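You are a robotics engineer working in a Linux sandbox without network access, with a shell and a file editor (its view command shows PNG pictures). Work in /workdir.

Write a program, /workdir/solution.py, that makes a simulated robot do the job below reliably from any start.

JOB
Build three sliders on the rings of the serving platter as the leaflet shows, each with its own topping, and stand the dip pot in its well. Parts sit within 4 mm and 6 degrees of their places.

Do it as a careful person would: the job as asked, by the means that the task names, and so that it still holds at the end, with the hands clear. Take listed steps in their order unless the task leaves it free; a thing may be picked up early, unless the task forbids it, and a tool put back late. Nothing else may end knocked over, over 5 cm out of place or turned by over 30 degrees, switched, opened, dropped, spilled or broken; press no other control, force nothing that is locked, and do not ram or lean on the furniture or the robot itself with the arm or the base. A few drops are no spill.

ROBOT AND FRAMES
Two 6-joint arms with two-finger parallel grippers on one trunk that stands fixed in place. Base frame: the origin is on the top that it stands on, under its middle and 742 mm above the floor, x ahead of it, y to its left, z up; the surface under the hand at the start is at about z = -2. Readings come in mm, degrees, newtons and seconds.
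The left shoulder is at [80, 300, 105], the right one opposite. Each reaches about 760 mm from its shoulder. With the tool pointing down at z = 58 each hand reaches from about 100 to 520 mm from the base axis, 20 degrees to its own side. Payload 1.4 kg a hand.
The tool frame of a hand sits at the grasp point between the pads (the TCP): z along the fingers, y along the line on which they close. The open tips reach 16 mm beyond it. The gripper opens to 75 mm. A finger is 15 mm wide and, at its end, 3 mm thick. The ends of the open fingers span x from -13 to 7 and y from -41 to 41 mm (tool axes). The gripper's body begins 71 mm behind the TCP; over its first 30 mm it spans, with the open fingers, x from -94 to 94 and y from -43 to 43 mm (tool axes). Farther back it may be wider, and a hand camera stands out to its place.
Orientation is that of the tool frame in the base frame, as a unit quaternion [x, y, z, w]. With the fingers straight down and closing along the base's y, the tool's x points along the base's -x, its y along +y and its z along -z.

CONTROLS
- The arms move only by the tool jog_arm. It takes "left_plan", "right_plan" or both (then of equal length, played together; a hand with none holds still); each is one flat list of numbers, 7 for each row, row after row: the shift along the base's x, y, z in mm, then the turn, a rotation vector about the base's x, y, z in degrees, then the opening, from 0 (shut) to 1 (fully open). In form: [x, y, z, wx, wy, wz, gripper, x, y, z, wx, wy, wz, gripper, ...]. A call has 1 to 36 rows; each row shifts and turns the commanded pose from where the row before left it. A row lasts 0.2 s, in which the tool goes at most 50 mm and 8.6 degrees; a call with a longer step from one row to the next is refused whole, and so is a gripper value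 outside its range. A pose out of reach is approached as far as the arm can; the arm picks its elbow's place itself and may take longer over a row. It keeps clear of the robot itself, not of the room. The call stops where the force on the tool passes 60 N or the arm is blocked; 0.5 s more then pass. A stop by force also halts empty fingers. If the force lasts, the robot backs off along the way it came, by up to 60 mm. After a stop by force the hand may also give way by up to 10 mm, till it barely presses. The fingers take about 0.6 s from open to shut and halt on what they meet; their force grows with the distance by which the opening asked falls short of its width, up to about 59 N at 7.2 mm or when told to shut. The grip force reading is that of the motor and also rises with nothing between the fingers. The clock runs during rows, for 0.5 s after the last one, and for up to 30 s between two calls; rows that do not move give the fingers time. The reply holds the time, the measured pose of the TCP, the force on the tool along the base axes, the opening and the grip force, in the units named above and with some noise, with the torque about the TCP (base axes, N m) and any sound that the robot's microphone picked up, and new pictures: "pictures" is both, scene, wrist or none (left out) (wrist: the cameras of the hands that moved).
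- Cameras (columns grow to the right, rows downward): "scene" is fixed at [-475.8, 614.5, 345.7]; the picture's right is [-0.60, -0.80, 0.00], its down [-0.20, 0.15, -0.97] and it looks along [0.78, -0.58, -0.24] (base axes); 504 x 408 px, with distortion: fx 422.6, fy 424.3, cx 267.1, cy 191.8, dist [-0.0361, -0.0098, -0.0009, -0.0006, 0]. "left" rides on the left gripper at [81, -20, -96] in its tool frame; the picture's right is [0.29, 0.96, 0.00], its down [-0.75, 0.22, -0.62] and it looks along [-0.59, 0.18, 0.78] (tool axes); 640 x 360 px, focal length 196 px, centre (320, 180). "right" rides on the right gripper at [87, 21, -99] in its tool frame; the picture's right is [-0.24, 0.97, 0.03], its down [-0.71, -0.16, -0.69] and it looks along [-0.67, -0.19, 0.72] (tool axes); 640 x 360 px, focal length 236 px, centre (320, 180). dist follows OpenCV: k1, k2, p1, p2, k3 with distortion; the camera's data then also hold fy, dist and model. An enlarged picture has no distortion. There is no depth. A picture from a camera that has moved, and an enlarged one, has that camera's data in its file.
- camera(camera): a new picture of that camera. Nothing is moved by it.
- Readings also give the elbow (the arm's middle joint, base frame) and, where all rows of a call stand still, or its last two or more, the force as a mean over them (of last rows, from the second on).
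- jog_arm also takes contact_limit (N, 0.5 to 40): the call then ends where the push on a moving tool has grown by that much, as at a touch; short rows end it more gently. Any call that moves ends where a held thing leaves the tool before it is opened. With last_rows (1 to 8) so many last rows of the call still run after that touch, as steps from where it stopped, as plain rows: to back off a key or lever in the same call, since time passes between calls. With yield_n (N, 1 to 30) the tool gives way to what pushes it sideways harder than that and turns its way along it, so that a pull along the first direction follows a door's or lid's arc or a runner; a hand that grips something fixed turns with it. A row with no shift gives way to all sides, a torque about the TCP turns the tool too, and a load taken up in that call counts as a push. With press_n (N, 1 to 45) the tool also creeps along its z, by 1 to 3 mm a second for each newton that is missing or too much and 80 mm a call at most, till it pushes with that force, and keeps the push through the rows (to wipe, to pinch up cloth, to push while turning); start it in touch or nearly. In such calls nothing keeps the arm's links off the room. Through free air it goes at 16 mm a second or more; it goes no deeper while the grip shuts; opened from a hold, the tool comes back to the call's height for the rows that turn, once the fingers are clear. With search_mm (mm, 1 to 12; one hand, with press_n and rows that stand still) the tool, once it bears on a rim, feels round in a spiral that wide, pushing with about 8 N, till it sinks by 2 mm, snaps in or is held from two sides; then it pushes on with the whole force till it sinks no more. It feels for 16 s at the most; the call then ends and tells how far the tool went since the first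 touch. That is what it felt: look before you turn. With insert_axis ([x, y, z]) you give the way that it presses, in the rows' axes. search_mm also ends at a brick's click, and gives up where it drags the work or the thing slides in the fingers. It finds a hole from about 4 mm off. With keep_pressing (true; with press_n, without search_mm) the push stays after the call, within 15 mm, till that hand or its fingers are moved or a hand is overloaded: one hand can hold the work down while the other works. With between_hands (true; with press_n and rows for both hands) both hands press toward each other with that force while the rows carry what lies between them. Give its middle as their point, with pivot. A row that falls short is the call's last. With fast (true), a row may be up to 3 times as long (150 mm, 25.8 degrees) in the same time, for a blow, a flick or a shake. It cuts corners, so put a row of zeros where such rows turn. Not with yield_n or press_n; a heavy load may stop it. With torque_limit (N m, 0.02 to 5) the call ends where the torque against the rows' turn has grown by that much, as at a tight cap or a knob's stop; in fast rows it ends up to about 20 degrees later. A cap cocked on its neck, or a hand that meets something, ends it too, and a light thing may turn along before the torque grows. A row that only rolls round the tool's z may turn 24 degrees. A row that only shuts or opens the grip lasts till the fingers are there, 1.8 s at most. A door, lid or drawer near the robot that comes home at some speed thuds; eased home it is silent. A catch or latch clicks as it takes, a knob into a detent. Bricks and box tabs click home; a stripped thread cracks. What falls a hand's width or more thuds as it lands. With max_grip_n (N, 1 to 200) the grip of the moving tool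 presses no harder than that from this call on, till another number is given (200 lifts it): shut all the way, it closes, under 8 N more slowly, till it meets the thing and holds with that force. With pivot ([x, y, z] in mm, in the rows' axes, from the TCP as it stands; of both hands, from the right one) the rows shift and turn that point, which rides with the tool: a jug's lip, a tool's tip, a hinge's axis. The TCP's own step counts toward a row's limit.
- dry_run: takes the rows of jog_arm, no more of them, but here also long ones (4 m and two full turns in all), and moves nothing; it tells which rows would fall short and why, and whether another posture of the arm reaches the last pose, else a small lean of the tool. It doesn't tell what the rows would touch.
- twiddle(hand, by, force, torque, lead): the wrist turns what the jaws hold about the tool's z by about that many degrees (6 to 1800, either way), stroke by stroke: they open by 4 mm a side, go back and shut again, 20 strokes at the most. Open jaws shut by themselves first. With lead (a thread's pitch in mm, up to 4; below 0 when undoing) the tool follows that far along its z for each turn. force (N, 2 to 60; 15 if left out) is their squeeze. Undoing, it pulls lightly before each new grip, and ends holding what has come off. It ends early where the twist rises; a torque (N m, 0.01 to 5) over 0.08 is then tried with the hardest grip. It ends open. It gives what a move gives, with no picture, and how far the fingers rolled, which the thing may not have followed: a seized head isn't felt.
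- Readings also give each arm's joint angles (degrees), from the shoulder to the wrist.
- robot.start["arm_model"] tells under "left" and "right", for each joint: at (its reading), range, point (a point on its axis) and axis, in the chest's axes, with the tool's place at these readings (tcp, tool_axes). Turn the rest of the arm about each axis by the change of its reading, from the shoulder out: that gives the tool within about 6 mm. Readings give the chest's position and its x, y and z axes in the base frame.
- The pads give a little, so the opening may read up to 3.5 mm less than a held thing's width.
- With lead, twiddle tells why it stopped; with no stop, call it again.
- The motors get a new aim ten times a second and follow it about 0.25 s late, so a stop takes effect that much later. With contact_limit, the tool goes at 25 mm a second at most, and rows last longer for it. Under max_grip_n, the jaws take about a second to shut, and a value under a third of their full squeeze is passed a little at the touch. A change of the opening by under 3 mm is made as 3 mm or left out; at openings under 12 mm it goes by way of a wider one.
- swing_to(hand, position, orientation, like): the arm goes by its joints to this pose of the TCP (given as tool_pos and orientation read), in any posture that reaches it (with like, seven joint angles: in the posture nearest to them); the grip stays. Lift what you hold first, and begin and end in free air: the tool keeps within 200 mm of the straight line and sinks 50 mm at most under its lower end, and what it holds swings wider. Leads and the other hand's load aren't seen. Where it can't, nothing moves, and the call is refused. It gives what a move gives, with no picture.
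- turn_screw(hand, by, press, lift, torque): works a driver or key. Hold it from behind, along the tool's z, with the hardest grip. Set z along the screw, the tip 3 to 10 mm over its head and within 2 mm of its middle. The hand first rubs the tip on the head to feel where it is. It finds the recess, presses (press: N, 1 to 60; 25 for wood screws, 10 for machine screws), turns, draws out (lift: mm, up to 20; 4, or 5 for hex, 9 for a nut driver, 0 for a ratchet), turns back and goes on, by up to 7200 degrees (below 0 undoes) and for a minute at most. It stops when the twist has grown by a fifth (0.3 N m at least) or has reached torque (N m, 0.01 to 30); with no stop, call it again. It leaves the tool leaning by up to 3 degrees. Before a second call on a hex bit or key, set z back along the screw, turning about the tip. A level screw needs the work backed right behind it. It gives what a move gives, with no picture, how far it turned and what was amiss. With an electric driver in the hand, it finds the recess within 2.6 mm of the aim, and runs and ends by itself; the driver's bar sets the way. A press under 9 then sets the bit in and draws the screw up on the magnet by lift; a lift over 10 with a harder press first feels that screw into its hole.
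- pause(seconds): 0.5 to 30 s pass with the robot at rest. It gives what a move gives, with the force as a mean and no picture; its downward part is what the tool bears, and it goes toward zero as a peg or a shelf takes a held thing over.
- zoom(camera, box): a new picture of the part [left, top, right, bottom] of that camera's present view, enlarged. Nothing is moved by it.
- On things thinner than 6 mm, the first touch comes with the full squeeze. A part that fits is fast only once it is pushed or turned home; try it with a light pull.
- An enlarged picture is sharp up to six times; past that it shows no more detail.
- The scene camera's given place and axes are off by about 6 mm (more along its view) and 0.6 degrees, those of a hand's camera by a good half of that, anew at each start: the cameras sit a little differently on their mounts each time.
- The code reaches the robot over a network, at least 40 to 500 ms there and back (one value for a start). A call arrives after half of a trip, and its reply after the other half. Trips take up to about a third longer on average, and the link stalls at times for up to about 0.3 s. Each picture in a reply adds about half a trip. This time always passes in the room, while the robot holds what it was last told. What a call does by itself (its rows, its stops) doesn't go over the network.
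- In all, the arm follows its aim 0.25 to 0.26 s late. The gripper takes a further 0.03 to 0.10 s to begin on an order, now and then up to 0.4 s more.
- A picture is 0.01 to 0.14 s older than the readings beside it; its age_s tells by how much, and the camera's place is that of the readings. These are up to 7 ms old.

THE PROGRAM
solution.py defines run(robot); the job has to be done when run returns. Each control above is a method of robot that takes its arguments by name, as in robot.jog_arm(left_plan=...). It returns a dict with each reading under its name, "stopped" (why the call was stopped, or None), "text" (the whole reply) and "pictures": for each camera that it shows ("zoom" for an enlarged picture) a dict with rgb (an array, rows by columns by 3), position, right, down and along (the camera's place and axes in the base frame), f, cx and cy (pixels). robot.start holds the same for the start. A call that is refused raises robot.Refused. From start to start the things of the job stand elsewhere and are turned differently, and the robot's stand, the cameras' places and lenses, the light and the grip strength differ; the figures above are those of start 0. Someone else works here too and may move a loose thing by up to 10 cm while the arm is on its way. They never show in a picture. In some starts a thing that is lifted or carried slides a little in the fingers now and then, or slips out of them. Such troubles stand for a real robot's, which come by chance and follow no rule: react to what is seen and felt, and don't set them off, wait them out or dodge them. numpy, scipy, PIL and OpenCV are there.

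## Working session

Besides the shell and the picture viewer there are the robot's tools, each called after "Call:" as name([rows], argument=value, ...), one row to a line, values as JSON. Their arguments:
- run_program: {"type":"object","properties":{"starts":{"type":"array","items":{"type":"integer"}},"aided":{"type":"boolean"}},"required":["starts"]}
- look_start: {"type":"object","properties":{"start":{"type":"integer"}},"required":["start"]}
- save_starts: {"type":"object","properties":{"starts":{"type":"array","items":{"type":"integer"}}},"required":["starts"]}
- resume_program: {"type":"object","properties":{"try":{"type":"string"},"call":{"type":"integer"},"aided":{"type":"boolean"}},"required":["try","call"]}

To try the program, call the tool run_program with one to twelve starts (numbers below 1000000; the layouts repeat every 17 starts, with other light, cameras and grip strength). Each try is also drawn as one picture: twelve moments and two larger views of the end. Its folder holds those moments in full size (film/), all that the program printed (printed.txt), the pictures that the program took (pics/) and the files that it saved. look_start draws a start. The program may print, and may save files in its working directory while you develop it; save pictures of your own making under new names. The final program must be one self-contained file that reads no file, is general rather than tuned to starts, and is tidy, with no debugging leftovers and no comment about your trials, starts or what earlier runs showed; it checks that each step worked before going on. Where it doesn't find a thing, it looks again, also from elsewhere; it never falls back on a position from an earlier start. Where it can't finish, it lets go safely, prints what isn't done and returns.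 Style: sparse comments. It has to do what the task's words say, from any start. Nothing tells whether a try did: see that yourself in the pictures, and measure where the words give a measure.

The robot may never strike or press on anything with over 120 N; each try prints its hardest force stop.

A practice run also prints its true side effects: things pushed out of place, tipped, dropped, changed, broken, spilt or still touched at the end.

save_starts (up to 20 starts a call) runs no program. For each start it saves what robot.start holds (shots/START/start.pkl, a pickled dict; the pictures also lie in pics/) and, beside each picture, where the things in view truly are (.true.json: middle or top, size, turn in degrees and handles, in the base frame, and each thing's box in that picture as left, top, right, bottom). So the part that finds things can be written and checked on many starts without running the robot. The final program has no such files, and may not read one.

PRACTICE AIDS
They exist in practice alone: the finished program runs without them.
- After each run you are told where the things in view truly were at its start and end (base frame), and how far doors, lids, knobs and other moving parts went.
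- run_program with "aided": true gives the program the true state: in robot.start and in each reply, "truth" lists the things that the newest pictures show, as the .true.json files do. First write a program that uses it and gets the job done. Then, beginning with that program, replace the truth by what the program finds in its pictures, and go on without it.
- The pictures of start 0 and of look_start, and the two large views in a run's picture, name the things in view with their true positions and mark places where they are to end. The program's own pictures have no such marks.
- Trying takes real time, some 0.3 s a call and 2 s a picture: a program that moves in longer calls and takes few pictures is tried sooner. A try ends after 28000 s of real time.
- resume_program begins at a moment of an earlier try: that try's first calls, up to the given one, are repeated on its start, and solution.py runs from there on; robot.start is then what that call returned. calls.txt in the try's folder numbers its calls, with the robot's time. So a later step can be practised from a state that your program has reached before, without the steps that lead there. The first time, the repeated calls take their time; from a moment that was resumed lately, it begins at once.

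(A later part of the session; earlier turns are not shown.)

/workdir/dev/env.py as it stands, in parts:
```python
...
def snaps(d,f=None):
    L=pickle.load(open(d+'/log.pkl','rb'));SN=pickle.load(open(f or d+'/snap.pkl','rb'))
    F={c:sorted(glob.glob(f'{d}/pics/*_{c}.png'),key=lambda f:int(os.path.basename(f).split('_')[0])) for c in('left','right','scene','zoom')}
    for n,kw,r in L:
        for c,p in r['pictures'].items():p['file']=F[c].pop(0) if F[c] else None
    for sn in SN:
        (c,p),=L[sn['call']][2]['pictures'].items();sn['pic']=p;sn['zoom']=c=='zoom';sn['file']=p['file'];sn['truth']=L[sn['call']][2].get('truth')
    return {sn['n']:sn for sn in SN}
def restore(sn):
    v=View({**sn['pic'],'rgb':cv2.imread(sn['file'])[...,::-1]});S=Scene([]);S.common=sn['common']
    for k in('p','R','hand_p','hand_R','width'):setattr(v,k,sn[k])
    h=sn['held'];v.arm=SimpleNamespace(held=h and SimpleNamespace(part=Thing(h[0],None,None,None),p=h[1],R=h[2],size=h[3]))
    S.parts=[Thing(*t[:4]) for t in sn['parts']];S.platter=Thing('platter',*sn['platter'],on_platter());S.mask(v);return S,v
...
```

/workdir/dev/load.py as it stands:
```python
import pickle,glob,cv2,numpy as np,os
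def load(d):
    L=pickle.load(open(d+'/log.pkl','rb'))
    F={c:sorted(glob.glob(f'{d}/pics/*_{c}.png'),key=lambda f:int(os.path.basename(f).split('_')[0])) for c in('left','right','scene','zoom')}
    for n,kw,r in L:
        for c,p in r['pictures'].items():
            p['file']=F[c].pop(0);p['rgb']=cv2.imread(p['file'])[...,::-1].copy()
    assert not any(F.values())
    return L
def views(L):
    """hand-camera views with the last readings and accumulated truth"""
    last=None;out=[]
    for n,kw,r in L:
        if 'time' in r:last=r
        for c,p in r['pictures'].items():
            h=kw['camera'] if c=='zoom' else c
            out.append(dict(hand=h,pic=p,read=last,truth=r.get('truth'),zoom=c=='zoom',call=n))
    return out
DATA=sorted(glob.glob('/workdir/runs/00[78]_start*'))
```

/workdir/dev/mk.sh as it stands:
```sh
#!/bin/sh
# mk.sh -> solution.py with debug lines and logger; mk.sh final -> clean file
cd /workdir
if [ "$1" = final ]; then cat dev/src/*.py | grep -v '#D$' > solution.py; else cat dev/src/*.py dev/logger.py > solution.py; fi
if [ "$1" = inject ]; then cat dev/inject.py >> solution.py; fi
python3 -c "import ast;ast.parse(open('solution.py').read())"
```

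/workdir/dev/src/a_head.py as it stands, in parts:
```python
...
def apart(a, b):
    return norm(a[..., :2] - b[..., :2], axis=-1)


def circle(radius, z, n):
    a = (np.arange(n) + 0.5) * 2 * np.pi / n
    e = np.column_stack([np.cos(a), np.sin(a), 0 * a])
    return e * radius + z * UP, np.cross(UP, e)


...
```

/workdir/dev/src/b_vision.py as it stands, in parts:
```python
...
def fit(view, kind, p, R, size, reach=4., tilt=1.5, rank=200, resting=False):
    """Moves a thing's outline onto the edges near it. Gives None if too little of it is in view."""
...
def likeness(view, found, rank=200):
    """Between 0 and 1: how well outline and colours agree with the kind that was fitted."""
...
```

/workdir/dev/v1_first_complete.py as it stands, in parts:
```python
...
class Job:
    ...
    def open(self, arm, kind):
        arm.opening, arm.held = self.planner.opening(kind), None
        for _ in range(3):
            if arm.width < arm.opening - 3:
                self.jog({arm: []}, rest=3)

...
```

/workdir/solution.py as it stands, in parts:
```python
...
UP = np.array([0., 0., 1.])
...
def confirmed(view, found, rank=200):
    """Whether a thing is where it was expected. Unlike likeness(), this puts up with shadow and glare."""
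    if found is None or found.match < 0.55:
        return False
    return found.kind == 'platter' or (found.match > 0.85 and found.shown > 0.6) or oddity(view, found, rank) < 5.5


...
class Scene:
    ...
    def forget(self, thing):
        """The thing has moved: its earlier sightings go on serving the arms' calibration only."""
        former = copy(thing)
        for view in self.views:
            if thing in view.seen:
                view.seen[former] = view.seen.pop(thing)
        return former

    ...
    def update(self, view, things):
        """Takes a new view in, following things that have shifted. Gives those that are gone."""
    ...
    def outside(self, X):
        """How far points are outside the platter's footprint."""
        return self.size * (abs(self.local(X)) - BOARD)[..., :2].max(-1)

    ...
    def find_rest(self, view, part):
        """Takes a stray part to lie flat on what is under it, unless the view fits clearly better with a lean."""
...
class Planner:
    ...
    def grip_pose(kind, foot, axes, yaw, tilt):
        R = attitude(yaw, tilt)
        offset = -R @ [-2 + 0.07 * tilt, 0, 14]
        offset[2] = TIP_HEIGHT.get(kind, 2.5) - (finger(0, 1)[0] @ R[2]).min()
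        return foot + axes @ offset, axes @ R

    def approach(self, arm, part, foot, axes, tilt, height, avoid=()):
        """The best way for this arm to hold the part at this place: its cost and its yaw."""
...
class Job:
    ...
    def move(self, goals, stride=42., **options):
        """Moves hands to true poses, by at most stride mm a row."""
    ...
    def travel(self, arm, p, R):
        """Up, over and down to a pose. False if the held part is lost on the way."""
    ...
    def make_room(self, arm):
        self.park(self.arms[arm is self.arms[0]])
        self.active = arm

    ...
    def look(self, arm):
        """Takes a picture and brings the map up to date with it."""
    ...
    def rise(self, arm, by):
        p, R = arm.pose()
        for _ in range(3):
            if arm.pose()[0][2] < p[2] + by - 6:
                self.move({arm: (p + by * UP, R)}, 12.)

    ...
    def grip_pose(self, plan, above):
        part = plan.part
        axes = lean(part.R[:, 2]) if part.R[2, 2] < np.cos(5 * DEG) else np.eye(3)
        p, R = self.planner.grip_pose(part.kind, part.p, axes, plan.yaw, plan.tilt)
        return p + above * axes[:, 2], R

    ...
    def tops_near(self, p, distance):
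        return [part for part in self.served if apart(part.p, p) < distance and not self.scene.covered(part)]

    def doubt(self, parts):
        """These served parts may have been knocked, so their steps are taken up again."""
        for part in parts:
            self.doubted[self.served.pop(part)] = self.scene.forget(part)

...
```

View /workdir/dev/m1.png

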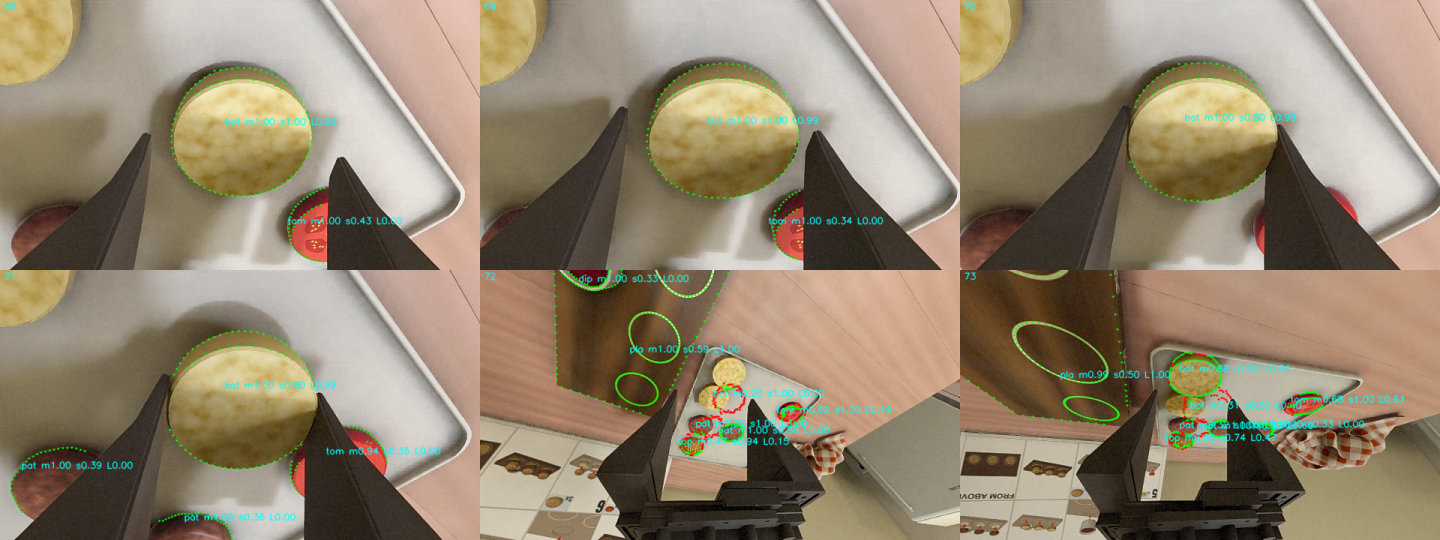

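```bash
cd /workdir && export OMP_NUM_THREADS=1 OPENBLAS_NUM_THREADS=1 && cat > dev/t96.py <<'E'
from env import *
tot=low=0
for d in sys.argv[1:]:
    SN=snaps(d)
    ins={int(l.split()[1]):' '.join(l.split()[2:]).split(' True')[0].split(' False')[0] for l in open(d+'/out.txt') if l.startswith('   inspect')}
    for n,kind in ins.items():
        sn=SN.get(n)
        if not sn or kind=='dip pot' or 'overt' in kind:continue
        vp,vR,pre=sn['pre']
        c=[(norm(np.cross((p-vp)/norm(p-vp),vR@np.array([(320-sn['pic']['cx'])/sn['pic']['f'],(180-sn['pic']['cy'])/sn['pic']['f'],1]))),apart(p,sn['hand_p']),i) for i,(k,p,R) in enumerate(pre) if k==kind]
        i=min(c,key=lambda x:x[1])[2];k,p,R=pre[i]
        if p[2]<sn['platter'][0][2]-3 or R[2,2]<.999:continue
        sn=dict(sn,parts=[(k,p,R,None) for k,p,R in pre],p=vp,R=vR)
        S,v=restore(sn);rank=v.rank[S.parts[i]]
        f=fit(v,k,p,R,S.size,8.,.3,rank,True);l=likeness(v,f,rank);tot+=1
        if l<.7:
            low+=1
            o=[fit(v,k,q,R,S.size,12.,.3,rank,True) for q in p+circle(22,0,8)[0]]
            b=max(o,key=lambda x:likeness(v,x,rank));lb=likeness(v,b,rank)
            if lb>l+.05 and (f is None or apart(b.p,f.p)>3):
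                T=sn['truth'];P=[t for t in T if t['name'].startswith('serv')]
                off=np.array(P[0]['centre'])-sn['platter'][0] if P else np.zeros(3)
                tt=[np.array(t['centre'])-off for t in T if 'centre' in t and k in t['name']]
                e=lambda x:x and round(min([apart(x.p,t) for t in tt]+[99]),1)
                print(d[5:],n,k,'near m%.2f L%.2f err'%(f.match if f else 0,l),e(f),'| wide m%.2f s%.2f L%.2f err'%(b.match,b.shown,lb),e(b),'moved',round(apart(b.p,p),1))
print(tot,low)
E
(python3 dev/t96.py runs/057_* runs/050_* runs/051_* runs/055_* > /tmp/a.txt 2>&1 &  python3 dev/t96.py runs/052_* runs/053_* runs/049_* > /tmp/b.txt 2>&1; wait); cat /tmp/a.txt /tmp/b.txt
```

```text
057_start480 274 tomato near m0.32 L0.00 err 28.9 | wide m0.89 s0.90 L0.99 err 0.7 moved 27.6
057_start480 289 patty near m0.71 L0.53 err 31.4 | wide m0.83 s0.90 L0.85 err 6.7 moved 21.7
057_start480 291 patty near m0.69 L0.47 err 33.9 | wide m0.96 s0.78 L0.97 err 0.2 moved 31.6
057_start480 294 patty near m0.53 L0.21 err 32.9 | wide m0.60 s0.79 L0.40 err 7.8 moved 26.7
057_start480 303 patty near m0.96 L0.16 err 0.7 | wide m0.57 s0.71 L0.29 err 11.6 moved 11.7
057_start480 313 bottom bun near m0.59 L0.42 err 18.5 | wide m1.00 s1.00 L1.00 err 1.5 moved 26.8
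057_start480 315 bottom bun near m0.59 L0.42 err 16.0 | wide m1.00 s1.00 L1.00 err 1.8 moved 18.4
057_start480 316 bottom bun near m0.56 L0.35 err 14.9 | wide m1.00 s0.99 L1.00 err 2.5 moved 18.3
057_start480 317 bottom bun near m0.58 L0.41 err 15.1 | wide m1.00 s0.94 L1.00 err 3.2 moved 18.0
057_start480 319 bottom bun near m0.69 L0.00 err 23.4 | wide m0.82 s0.94 L0.92 err 1.8 moved 17.4
057_start480 433 bottom bun near m0.70 L0.65 err 2.0 | wide m0.82 s1.00 L0.81 err 9.7 moved 8.8
057_start480 553 patty near m0.97 L0.65 err 1.4 | wide m0.76 s1.00 L0.75 err 9.0 moved 10.4
057_start480 570 bottom bun near m0.78 L0.20 err 3.4 | wide m0.65 s0.93 L0.46 err 7.2 moved 5.4
057_start480 605 bottom bun near m0.72 L0.64 err 3.7 | wide m0.83 s1.00 L0.84 err 8.5 moved 8.7
050_start480 279 bottom bun near m0.75 L0.38 err 7.0 | wide m0.88 s1.00 L0.52 err 11.2 moved 9.5
050_start480 291 bottom bun near m0.74 L0.19 err 5.3 | wide m0.84 s1.00 L0.81 err 11.0 moved 9.5
050_start480 303 bottom bun near m0.65 L0.24 err 2.9 | wide m0.81 s1.00 L0.34 err 13.9 moved 9.2
050_start480 307 bottom bun near m0.62 L0.34 err 2.7 | wide m0.78 s1.00 L0.61 err 12.0 moved 7.3
050_start480 345 bottom bun near m0.80 L0.00 err 40.2 | wide m0.62 s1.00 L0.48 err 3.6 moved 29.2
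050_start482 134 tomato near m0.85 L0.65 err 0.9 | wide m0.77 s1.00 L0.71 err 18.2 moved 17.8
050_start485 268 onion near m0.99 L0.37 err 0.4 | wide m0.75 s1.00 L0.63 err 6.7 moved 7.3
050_start485 333 onion near m0.99 L0.03 err 0.6 | wide m0.76 s1.00 L0.38 err 7.8 moved 8.1
050_start485 383 onion near m0.99 L0.22 err 0.6 | wide m0.77 s1.00 L0.67 err 5.4 moved 7.0
051_start495 40 bottom bun near m1.00 L0.48 err 1.0 | wide m0.75 s1.00 L0.75 err 8.1 moved 9.2
051_start497 139 tomato near m0.81 L0.63 err 0.3 | wide m0.85 s1.00 L0.80 err 19.2 moved 20.1
055_start495 136 tomato near m0.99 L0.37 err 0.2 | wide m0.72 s1.00 L0.60 err 17.9 moved 18.3
055_start495 137 tomato near m0.90 L0.38 err 0.9 | wide m0.77 s1.00 L0.78 err 19.9 moved 20.5
055_start495 138 tomato near m0.90 L0.29 err 0.7 | wide m0.78 s0.92 L0.71 err 21.1 moved 21.7
055_start503 146 onion near m0.99 L0.16 err 0.4 | wide m0.90 s1.00 L0.54 err 16.9 moved 15.8
706 137
052_start505 126 tomato near m0.83 L0.54 err 0.8 | wide m0.80 s1.00 L0.69 err 20.5 moved 20.4
052_start509 144 onion near m0.99 L0.45 err 0.4 | wide m0.82 s1.00 L0.60 err 14.7 moved 13.8
052_start510 113 tomato near m1.00 L0.31 err 0.5 | wide m0.75 s1.00 L0.63 err 7.3 moved 7.2
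053_start519 141 onion near m0.99 L0.30 err 0.4 | wide m0.88 s1.00 L0.37 err 12.9 moved 11.6
053_start522 126 tomato near m0.63 L0.50 err 0.6 | wide m0.72 s1.00 L0.69 err 13.1 moved 16.6
049_start482 193 tomato near m0.85 L0.36 err 0.5 | wide m0.74 s1.00 L0.74 err 18.8 moved 18.6
451 66
```

```bash
cd /workdir && python3 - <<'E'
import sys; sys.path.insert(0,'/workdir/dev'); from ed import sub
sub('d',"    def explained(self, view, found, scores):",'''    def find_aside(self, view, part):
        """Looks round the place of a layer that may have been knocked, since its bare ring can pass for it."""
        rank = view.rank[part]
        here = fit(view, part.kind, part.p, part.R, self.size, 8., 0.3, rank, True)
        if here and here.match > 0.75 and confirmed(view, here, rank):
            return
        fits = [fit(view, part.kind, p, part.R, self.size, 12., 0.3, rank, True) for p in part.p + circle(24, 0, 12)[0]]
        best = max(fits, key=lambda found: likeness(view, found, rank))
        print('   aside', here and round(here.match, 2), round(likeness(view, best, rank), 2), best and best.p - part.p)  #D
        if likeness(view, best, rank) > 0.84 and apart(best.p, part.p) > 12:
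            self.forget(part)
            part.p = np.r_[best.p[:2], part.p[2]]

    def explained(self, view, found, scores):''')
sub('f',"""        self.active, self.served, self.doubted, self.wedged = self.arms[0], {}, {}, set()
""","""        self.active, self.served, self.doubted = self.arms[0], {}, {}
        self.knocked, self.wedged = set(), set()
""")
sub('f',"""            scene.find_rest(view, part)
""","""            scene.find_rest(view, part)
        elif part in self.knocked and part.kind != 'dip pot':
            scene.find_aside(view, part)
""")
sub('f',"""        for part in parts:
            self.doubted[""","""        self.knocked.update(parts)
        for part in parts:
            self.doubted[""")
E
cat > dev/inject3.py <<'E'

# ---- development: shove a stack on purpose (INJECT) ----
_rng, _serve = np.random.default_rng(), Job.serve
_when = {int(_rng.choice([4, 5, 7, 8])), int(_rng.choice([10, 11]))}
def _shove(self):
    scene = self.scene
    bun = [p for p, s in self.served.items() if s in (1, 2, 3)][_rng.integers(3)]
    cost, yaw, arm, tilt = min(((*self.planner.approach(a, bun, bun.p + 60 * UP, np.eye(3), t, 90), a, t) for a in self.arms for t in (0, 10)), key=lambda o: o[0] + o[3] / 5)
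    plan = SimpleNamespace(part=bun, arm=arm, tilt=tilt, yaw=yaw)
    self.make_room(arm); arm.opening = 75.
    self.travel(arm, *self.grip_pose(plan, 85)); self.look(arm)
    self.move({arm: self.grip_pose(plan, 40)}, 12.)
    p, R = self.grip_pose(plan, 5); self.move({arm: (p, R)}, 10.)
    d = R[:, 1] * _rng.choice([-1, 1]); by = _rng.uniform(12, 30)
    if scene.outside(bun.p + by * d) > -28: d = -d
    print('PLAN INJECT shove', bun.p, by * d)
    self.move({arm: (p + (by + 9) * d, R)}, 4.); self.move({arm: (p + by * d, R)}, 4.); self.rise(arm, 85)
    self.doubt(self.tops_near(bun.p, 85))
def _serve2(self, step):
    if len(self.served) in _when:
        _when.remove(len(self.served)); return _shove(self)
    return _serve(self, step)
Job.serve = _serve2
E
sh dev/mk.sh && cat dev/inject3.py >> solution.py && grep -v '#D$' dev/src/*.py -h | awk 'length>120'
```

```text
(no output)
```

Call:
run_program(starts=[480,509,520,522], aided=true)

```text
start 480: the program ran to its end; ended at 922 s after 620 calls; force stops 0; side effects: none; picture: runs/058_start480/film.png
truly, at the start (base frame, mm): serving platter middle [311.0, -23.0, 8.0], turned 87.0 degrees; bottom bun middle [311.0, 372.0, 11.0], turned -94.0 degrees; fried patty middle [398.0, 382.0, 10.0], turned -90.0 degrees; tomato slice middle [310.0, 198.0, 8.0], turned -105.0 degrees; sesame top bun middle [415.0, -242.0, 17.0], turned -88.0 degrees; bottom bun middle [291.0, 285.0, 11.0], turned -111.0 degrees; fried patty middle [399.0, 298.0, 10.0], turned -40.0 degrees; onion slice middle [294.0, -416.0, 8.0], turned -40.0 degrees; sesame top bun middle [383.0, -334.0, 17.0], turned -84.0 degrees; bottom bun middle [286.0, -338.0, 11.0], turned 175.0 degrees; fried patty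 middle [399.0, 214.0, 10.0], turned 10.0 degrees; pineapple slice middle [294.0, -248.0, 9.0], turned 10.0 degrees; sesame top bun middle [373.0, -417.0, 17.0], turned 119.0 degrees; dip pot middle [486.0, 218.0, 21.0], turned 145.0 degrees; white tray middle [383.0, 298.0, 5.0], turned -90.0 degrees; cream tray middle [384.0, -332.0, 5.0], turned -90.0 degrees
truly, at the end (base frame, mm): serving platter middle [311.0, -23.0, 8.0], turned 87.0 degrees; bottom bun middle [349.0, 75.0, 25.0], turned -157.0 degrees; fried patty middle [349.0, 73.0, 40.0], turned -131.0 degrees; tomato slice middle [339.0, -123.0, 52.0], turned -97.0 degrees; sesame top bun middle [339.0, -123.0, 71.0], turned -126.0 degrees; bottom bun middle [342.0, -27.0, 25.0], turned -155.0 degrees; fried patty middle [342.0, -26.0, 40.0], turned -88.0 degrees; onion slice middle [342.0, -25.0, 52.0], turned 29.0 degrees; sesame top bun middle [347.0, 74.0, 72.0], turned -26.0 degrees; bottom bun middle [339.0, -124.0, 25.0], turned -151.0 degrees; fried patty middle [339.0, -121.0, 40.0], turned -29.0 degrees; pineapple slice middle [348.0, 74.0, 53.0], turned 39.0 degrees; sesame top bun middle [341.0, -24.0, 71.0], turned -148.0 degrees; cream tray middle [384.0, -332.0, 5.0], turned -90.0 degrees; white tray middle [383.0, 298.0, 5.0], turned -90.0 degrees; napkin middle [376.0, 559.0, 25.0], its own corners [[413.0, 605.0, 0.0], [252.0, 576.0, 7.0], [407.0, 489.0, 35.0], [497.0, 514.0, 2.0]], 21% lying open
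The platter is complete.

start 509: the program ran to its end; ended at 923 s after 762 calls; force stops 0; side effects: none; picture: runs/058_start509/film.png
truly, at the start (base frame, mm): serving platter middle [307.0, 63.0, 3.0], turned 9.0 degrees; bottom bun middle [185.0, 473.0, 5.0], turned -85.0 degrees; fried patty middle [304.0, 469.0, 4.0], turned -85.0 degrees; tomato slice middle [251.0, -232.0, 2.0], turned -63.0 degrees; sesame top bun middle [345.0, -149.0, 11.0], turned -88.0 degrees; bottom bun middle [193.0, 391.0, 5.0], turned 131.0 degrees; fried patty middle [311.0, 391.0, 4.0], turned -35.0 degrees; onion slice middle [255.0, -310.0, 2.0], turned -37.0 degrees; sesame top bun middle [396.0, 359.0, 11.0], turned 31.0 degrees; bottom bun middle [228.0, 315.0, 5.0], turned -125.0 degrees; fried patty middle [317.0, 313.0, 4.0], turned 15.0 degrees; pineapple slice middle [247.0, -154.0, 3.0], turned 13.0 degrees; sesame top bun middle [373.0, -296.0, 11.0], turned 31.0 degrees; dip pot middle [327.0, -216.0, 15.0], turned 17.0 degrees; cream tray middle [335.0, -228.0, -1.0], turned -87.0 degrees; white tray middle [297.0, 390.0, -1.0], turned -85.0 degrees
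truly, at the end (base frame, mm): serving platter middle [307.0, 63.0, 3.0], turned 9.0 degrees; bottom bun middle [215.0, 14.0, 20.0], turned 132.0 degrees; fried patty middle [215.0, 13.0, 35.0], turned 145.0 degrees; sesame top bun middle [409.0, 46.0, 67.0], turned -102.0 degrees; bottom bun middle [310.0, 30.0, 20.0], turned 15.0 degrees; fried patty middle [411.0, 46.0, 35.0], turned -75.0 degrees; onion slice middle [312.0, 33.0, 47.0], turned 52.0 degrees; sesame top bun middle [312.0, 32.0, 66.0], turned -28.0 degrees; bottom bun middle [412.0, 47.0, 20.0], turned 139.0 degrees; fried patty middle [311.0, 32.0, 35.0], turned -67.0 degrees; pineapple slice middle [410.0, 47.0, 47.0], turned 44.0 degrees; sesame top bun middle [214.0, 16.0, 66.0], turned 96.0 degrees; dip pot middle [350.0, 115.0, 24.0], turned 46.0 degrees; white tray middle [297.0, 390.0, -1.0], turned -85.0 degrees; cream tray middle [335.0, -228.0, -1.0], turned -87.0 degrees; napkin middle [291.0, 661.0, 19.0], its own corners [[326.0, 709.0, -6.0], [167.0, 671.0, 2.0], [327.0, 593.0, 29.0], [415.0, 624.0, -4.0]], 21% lying open
The platter is complete.

start 520: the program ran to its end; ended at 800 s after 700 calls; force stops 0; side effects: none; picture: runs/058_start520/film.png
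truly, at the start (base frame, mm): serving platter middle [286.0, -49.0, 2.0], turned -19.0 degrees; bottom bun middle [281.0, 330.0, 5.0], turned -122.0 degrees; fried patty middle [366.0, 334.0, 4.0], turned -92.0 degrees; tomato slice middle [237.0, -369.0, 2.0], turned 149.0 degrees; sesame top bun middle [432.0, 209.0, 11.0], turned 111.0 degrees; bottom bun middle [270.0, 258.0, 5.0], turned 98.0 degrees; fried patty middle [362.0, 252.0, 4.0], turned -42.0 degrees; onion slice middle [229.0, -455.0, 2.0], turned -42.0 degrees; sesame top bun middle [353.0, -370.0, 11.0], turned -89.0 degrees; bottom bun middle [261.0, 179.0, 5.0], turned -81.0 degrees; fried patty middle [359.0, 170.0, 4.0], turned 8.0 degrees; pineapple slice middle [236.0, -291.0, 2.0], turned 8.0 degrees; sesame top bun middle [333.0, -475.0, 11.0], turned 55.0 degrees; dip pot middle [339.0, -296.0, 16.0], turned -48.0 degrees; white tray middle [348.0, 252.0, -2.0], turned -92.0 degrees; cream tray middle [320.0, -377.0, -2.0], turned -92.0 degrees
truly, at the end (base frame, mm): serving platter middle [286.0, -49.0, 2.0], turned -19.0 degrees; bottom bun middle [275.0, -81.0, 20.0], turned 146.0 degrees; fried patty middle [174.0, -46.0, 36.0], turned -161.0 degrees; sesame top bun middle [275.0, -82.0, 69.0], turned 53.0 degrees; bottom bun middle [175.0, -48.0, 20.0], turned 37.0 degrees; fried patty middle [376.0, -115.0, 36.0], turned -87.0 degrees; onion slice middle [274.0, -81.0, 49.0], turned 38.0 degrees; sesame top bun middle [175.0, -47.0, 69.0], turned -9.0 degrees; bottom bun middle [374.0, -115.0, 20.0], turned -118.0 degrees; fried patty middle [275.0, -81.0, 36.0], turned -47.0 degrees; pineapple slice middle [375.0, -115.0, 49.0], turned 76.0 degrees; sesame top bun middle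 [374.0, -115.0, 70.0], turned 169.0 degrees; dip pot middle [352.0, -20.0, 24.0], turned -45.0 degrees; cream tray middle [320.0, -377.0, -2.0], turned -92.0 degrees; napkin middle [351.0, 513.0, 18.0], its own corners [[390.0, 557.0, -7.0], [228.0, 536.0, 1.0], [379.0, 442.0, 28.0], [471.0, 463.0, -5.0]], 21% lying open; white tray middle [348.0, 252.0, -2.0], turned -92.0 degrees
The platter is complete.

start 522: the program ran to its end; ended at 674 s after 616 calls; force stops 0; side effects: none; picture: runs/058_start522/film.png
truly, at the start (base frame, mm): serving platter middle [219.0, 63.0, -1.0], turned -179.0 degrees; bottom bun middle [182.0, 366.0, 2.0], turned 171.0 degrees; fried patty middle [295.0, 389.0, 1.0], turned -83.0 degrees; tomato slice middle [266.0, -328.0, -1.0], turned 49.0 degrees; sesame top bun middle [369.0, -219.0, 8.0], turned -72.0 degrees; bottom bun middle [218.0, 307.0, 2.0], turned 128.0 degrees; fried patty middle [306.0, 311.0, 1.0], turned -33.0 degrees; onion slice middle [262.0, -392.0, -1.0], turned -40.0 degrees; sesame top bun middle [366.0, -377.0, 8.0], turned 14.0 degrees; bottom bun middle [190.0, 217.0, 2.0], turned -114.0 degrees; fried patty middle [316.0, 232.0, 1.0], turned 17.0 degrees; pineapple slice middle [261.0, -233.0, -1.0], turned 10.0 degrees; sesame top bun middle [395.0, 280.0, 8.0], turned -72.0 degrees; dip pot middle [375.0, -311.0, 12.0], turned -174.0 degrees; cream tray middle [347.0, -312.0, -4.0], turned -90.0 degrees; white tray middle [292.0, 309.0, -4.0], turned -83.0 degrees
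truly, at the end (base frame, mm): serving platter middle [218.0, 63.0, -1.0], turned -179.0 degrees; bottom bun middle [315.0, 97.0, 16.0], turned 64.0 degrees; fried patty middle [316.0, 96.0, 31.0], turned 169.0 degrees; tomato slice middle [316.0, 96.0, 43.0], turned 163.0 degrees; sesame top bun middle [315.0, 95.0, 62.0], turned -90.0 degrees; bottom bun middle [122.0, 92.0, 16.0], turned 53.0 degrees; fried patty middle [121.0, 90.0, 31.0], turned -87.0 degrees; onion slice middle [217.0, 94.0, 43.0], turned 73.0 degrees; sesame top bun middle [120.0, 91.0, 63.0], turned 119.0 degrees; bottom bun middle [218.0, 94.0, 16.0], turned 151.0 degrees; fried patty middle [218.0, 93.0, 31.0], turned 6.0 degrees; pineapple slice middle [120.0, 91.0, 43.0], turned 64.0 degrees; sesame top bun middle [217.0, 94.0, 62.0], turned -120.0 degrees; dip pot middle [169.0, 16.0, 20.0], turned -141.0 degrees; white tray middle [292.0, 309.0, -4.0], turned -83.0 degrees; cream tray middle [347.0, -312.0, -4.0], turned -90.0 degrees
The platter is complete.
```

```bash
cd /workdir && cp dev/final_v3.py solution.py; python3 dev/ev.py runs/058_*; for d in runs/058_*; do echo $d; grep "INJECT\|aside\|found \|stopped" $d/out.txt | cut -c1-110; done
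```

```text
058_start480 | The platter is complete. | plans 27 stock 1 moved 0 found 0 shift 0 !! 5 notseen 0 t 922.1
      bot 1.9 fri 1.9 tom 1.3 ses 1.3 | bot 2.5 fri 1.6 oni 1.0 ses 2.1 | bot 2.0 fri 0.9 pin 0.8 ses 1.4 | dip 1.4
058_start509 | The platter is complete. | plans 31 stock 1 moved 0 found 1 shift 0 !! 6 notseen 0 t 923.1
      bot 1.7 fri 2.7 tom 0.7 ses 0.5 | bot 2.3 fri 1.4 oni 1.9 ses 0.9 | bot 2.2 fri 1.3 pin 0.5 ses 1.0 | dip 1.4
058_start520 | The platter is complete. | plans 31 stock 1 moved 0 found 0 shift 0 !! 5 notseen 0 t 800.0
      bot 1.3 fri 2.4 tom 1.6 ses 1.1 | bot 0.3 fri 0.3 oni 0.9 ses 0.7 | bot 0.4 fri 2.3 pin 1.3 ses 0.4 | dip 1.1
058_start522 | The platter is complete. | plans 27 stock 1 moved 0 found 1 shift 0 !! 4 notseen 0 t 673.7
      bot 0.6 fri 1.3 tom 1.3 ses 1.5 | bot 1.0 fri 1.9 oni 0.9 ses 0.9 | bot 2.2 fri 3.2 pin 2.1 ses 2.1 | dip 1.8
runs/058_start480
PLAN INJECT shove [356.8  72.4  18.7] [-13.9 -12.7  -0. ]
   aside 0.66 1.0 [-12.3 -10.1  -0.5]
PLAN INJECT shove [ 345.  -122.1   19.5] [-10.3  16.6   0. ]
   aside 0.46 0.98 [-9.6 15.6  0.3]
   aside 0.43 0.89 [-4.2 12.6  0.1]
   aside 0.74 0.99 [-4.2 14.1 -0.3]
runs/058_start509
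   !! stopped in row 1 (left hand): the held thing left the tool; the commanded pose is now the measured one [
PLAN INJECT shove [202.5  13.8  15.4] [11.2  5.6  0. ]
PLAN INJECT shove [400.5  46.3  15.4] [ -7.9 -10.6  -0. ]
   aside 0.55 0.82 [ -8.  -10.1  -0.5]
   found bottom bun [391.8  37.5  17.3] [-0. -0.  1.]
runs/058_start520
PLAN INJECT shove [268.8 -83.1  16.3] [-20.7  20.    0. ]
   aside 0.68 1.0 [-21.4  19.   -0.3]
   aside 0.55 0.99 [-21.8  18.9  -0.8]
PLAN INJECT shove [269.5 -83.3  16.3] [-20.3  19.6   0. ]
   aside 0.32 0.99 [-15.   18.5  -0.6]
   aside 0.69 1.0 [-16.   19.4  -0.3]
   aside 0.7 0.99 [-17.1  21.   -0.4]
runs/058_start522
PLAN INJECT shove [221.   92.8  10.1] [-13.4 -10.4  -0. ]
   aside 0.63 1.0 [-9.  -7.8 -0.6]
   aside 0.61 0.98 [ -3.1 -14.3  -1.1]
PLAN INJECT shove [318.9  94.2  10.7] [13.8 17.4  0. ]
   aside 0.44 0.8 [ 9.6 14.1 -0. ]
   found tomato [326.1 108.5  43.1] [ 0.1 -0.   1. ]
   aside 0.65 1.0 [ 9.7 13.9  0.4]
   aside 0.68 1.0 [10.1 12.9  0. ]
```

```bash
cd /workdir && sh dev/mk.sh final && cp solution.py dev/final_v4.py && wc -l solution.py && awk 'length>120' solution.py; grep -n "print(\|open(\|truth\|#D\|pickle\|INJECT" solution.py; md5sum solution.py
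```

```text
1652 solution.py
1646:        print('The platter is complete.')
1648:        print(f'Stopped: {reason}. Not in place:', ', '.join(KIT[step] for step in job.undone()))
1652:        print(f'The hands are not clear: {reason}.')
1e8039fecbe5da964f88f265b22b8592  solution.py
```

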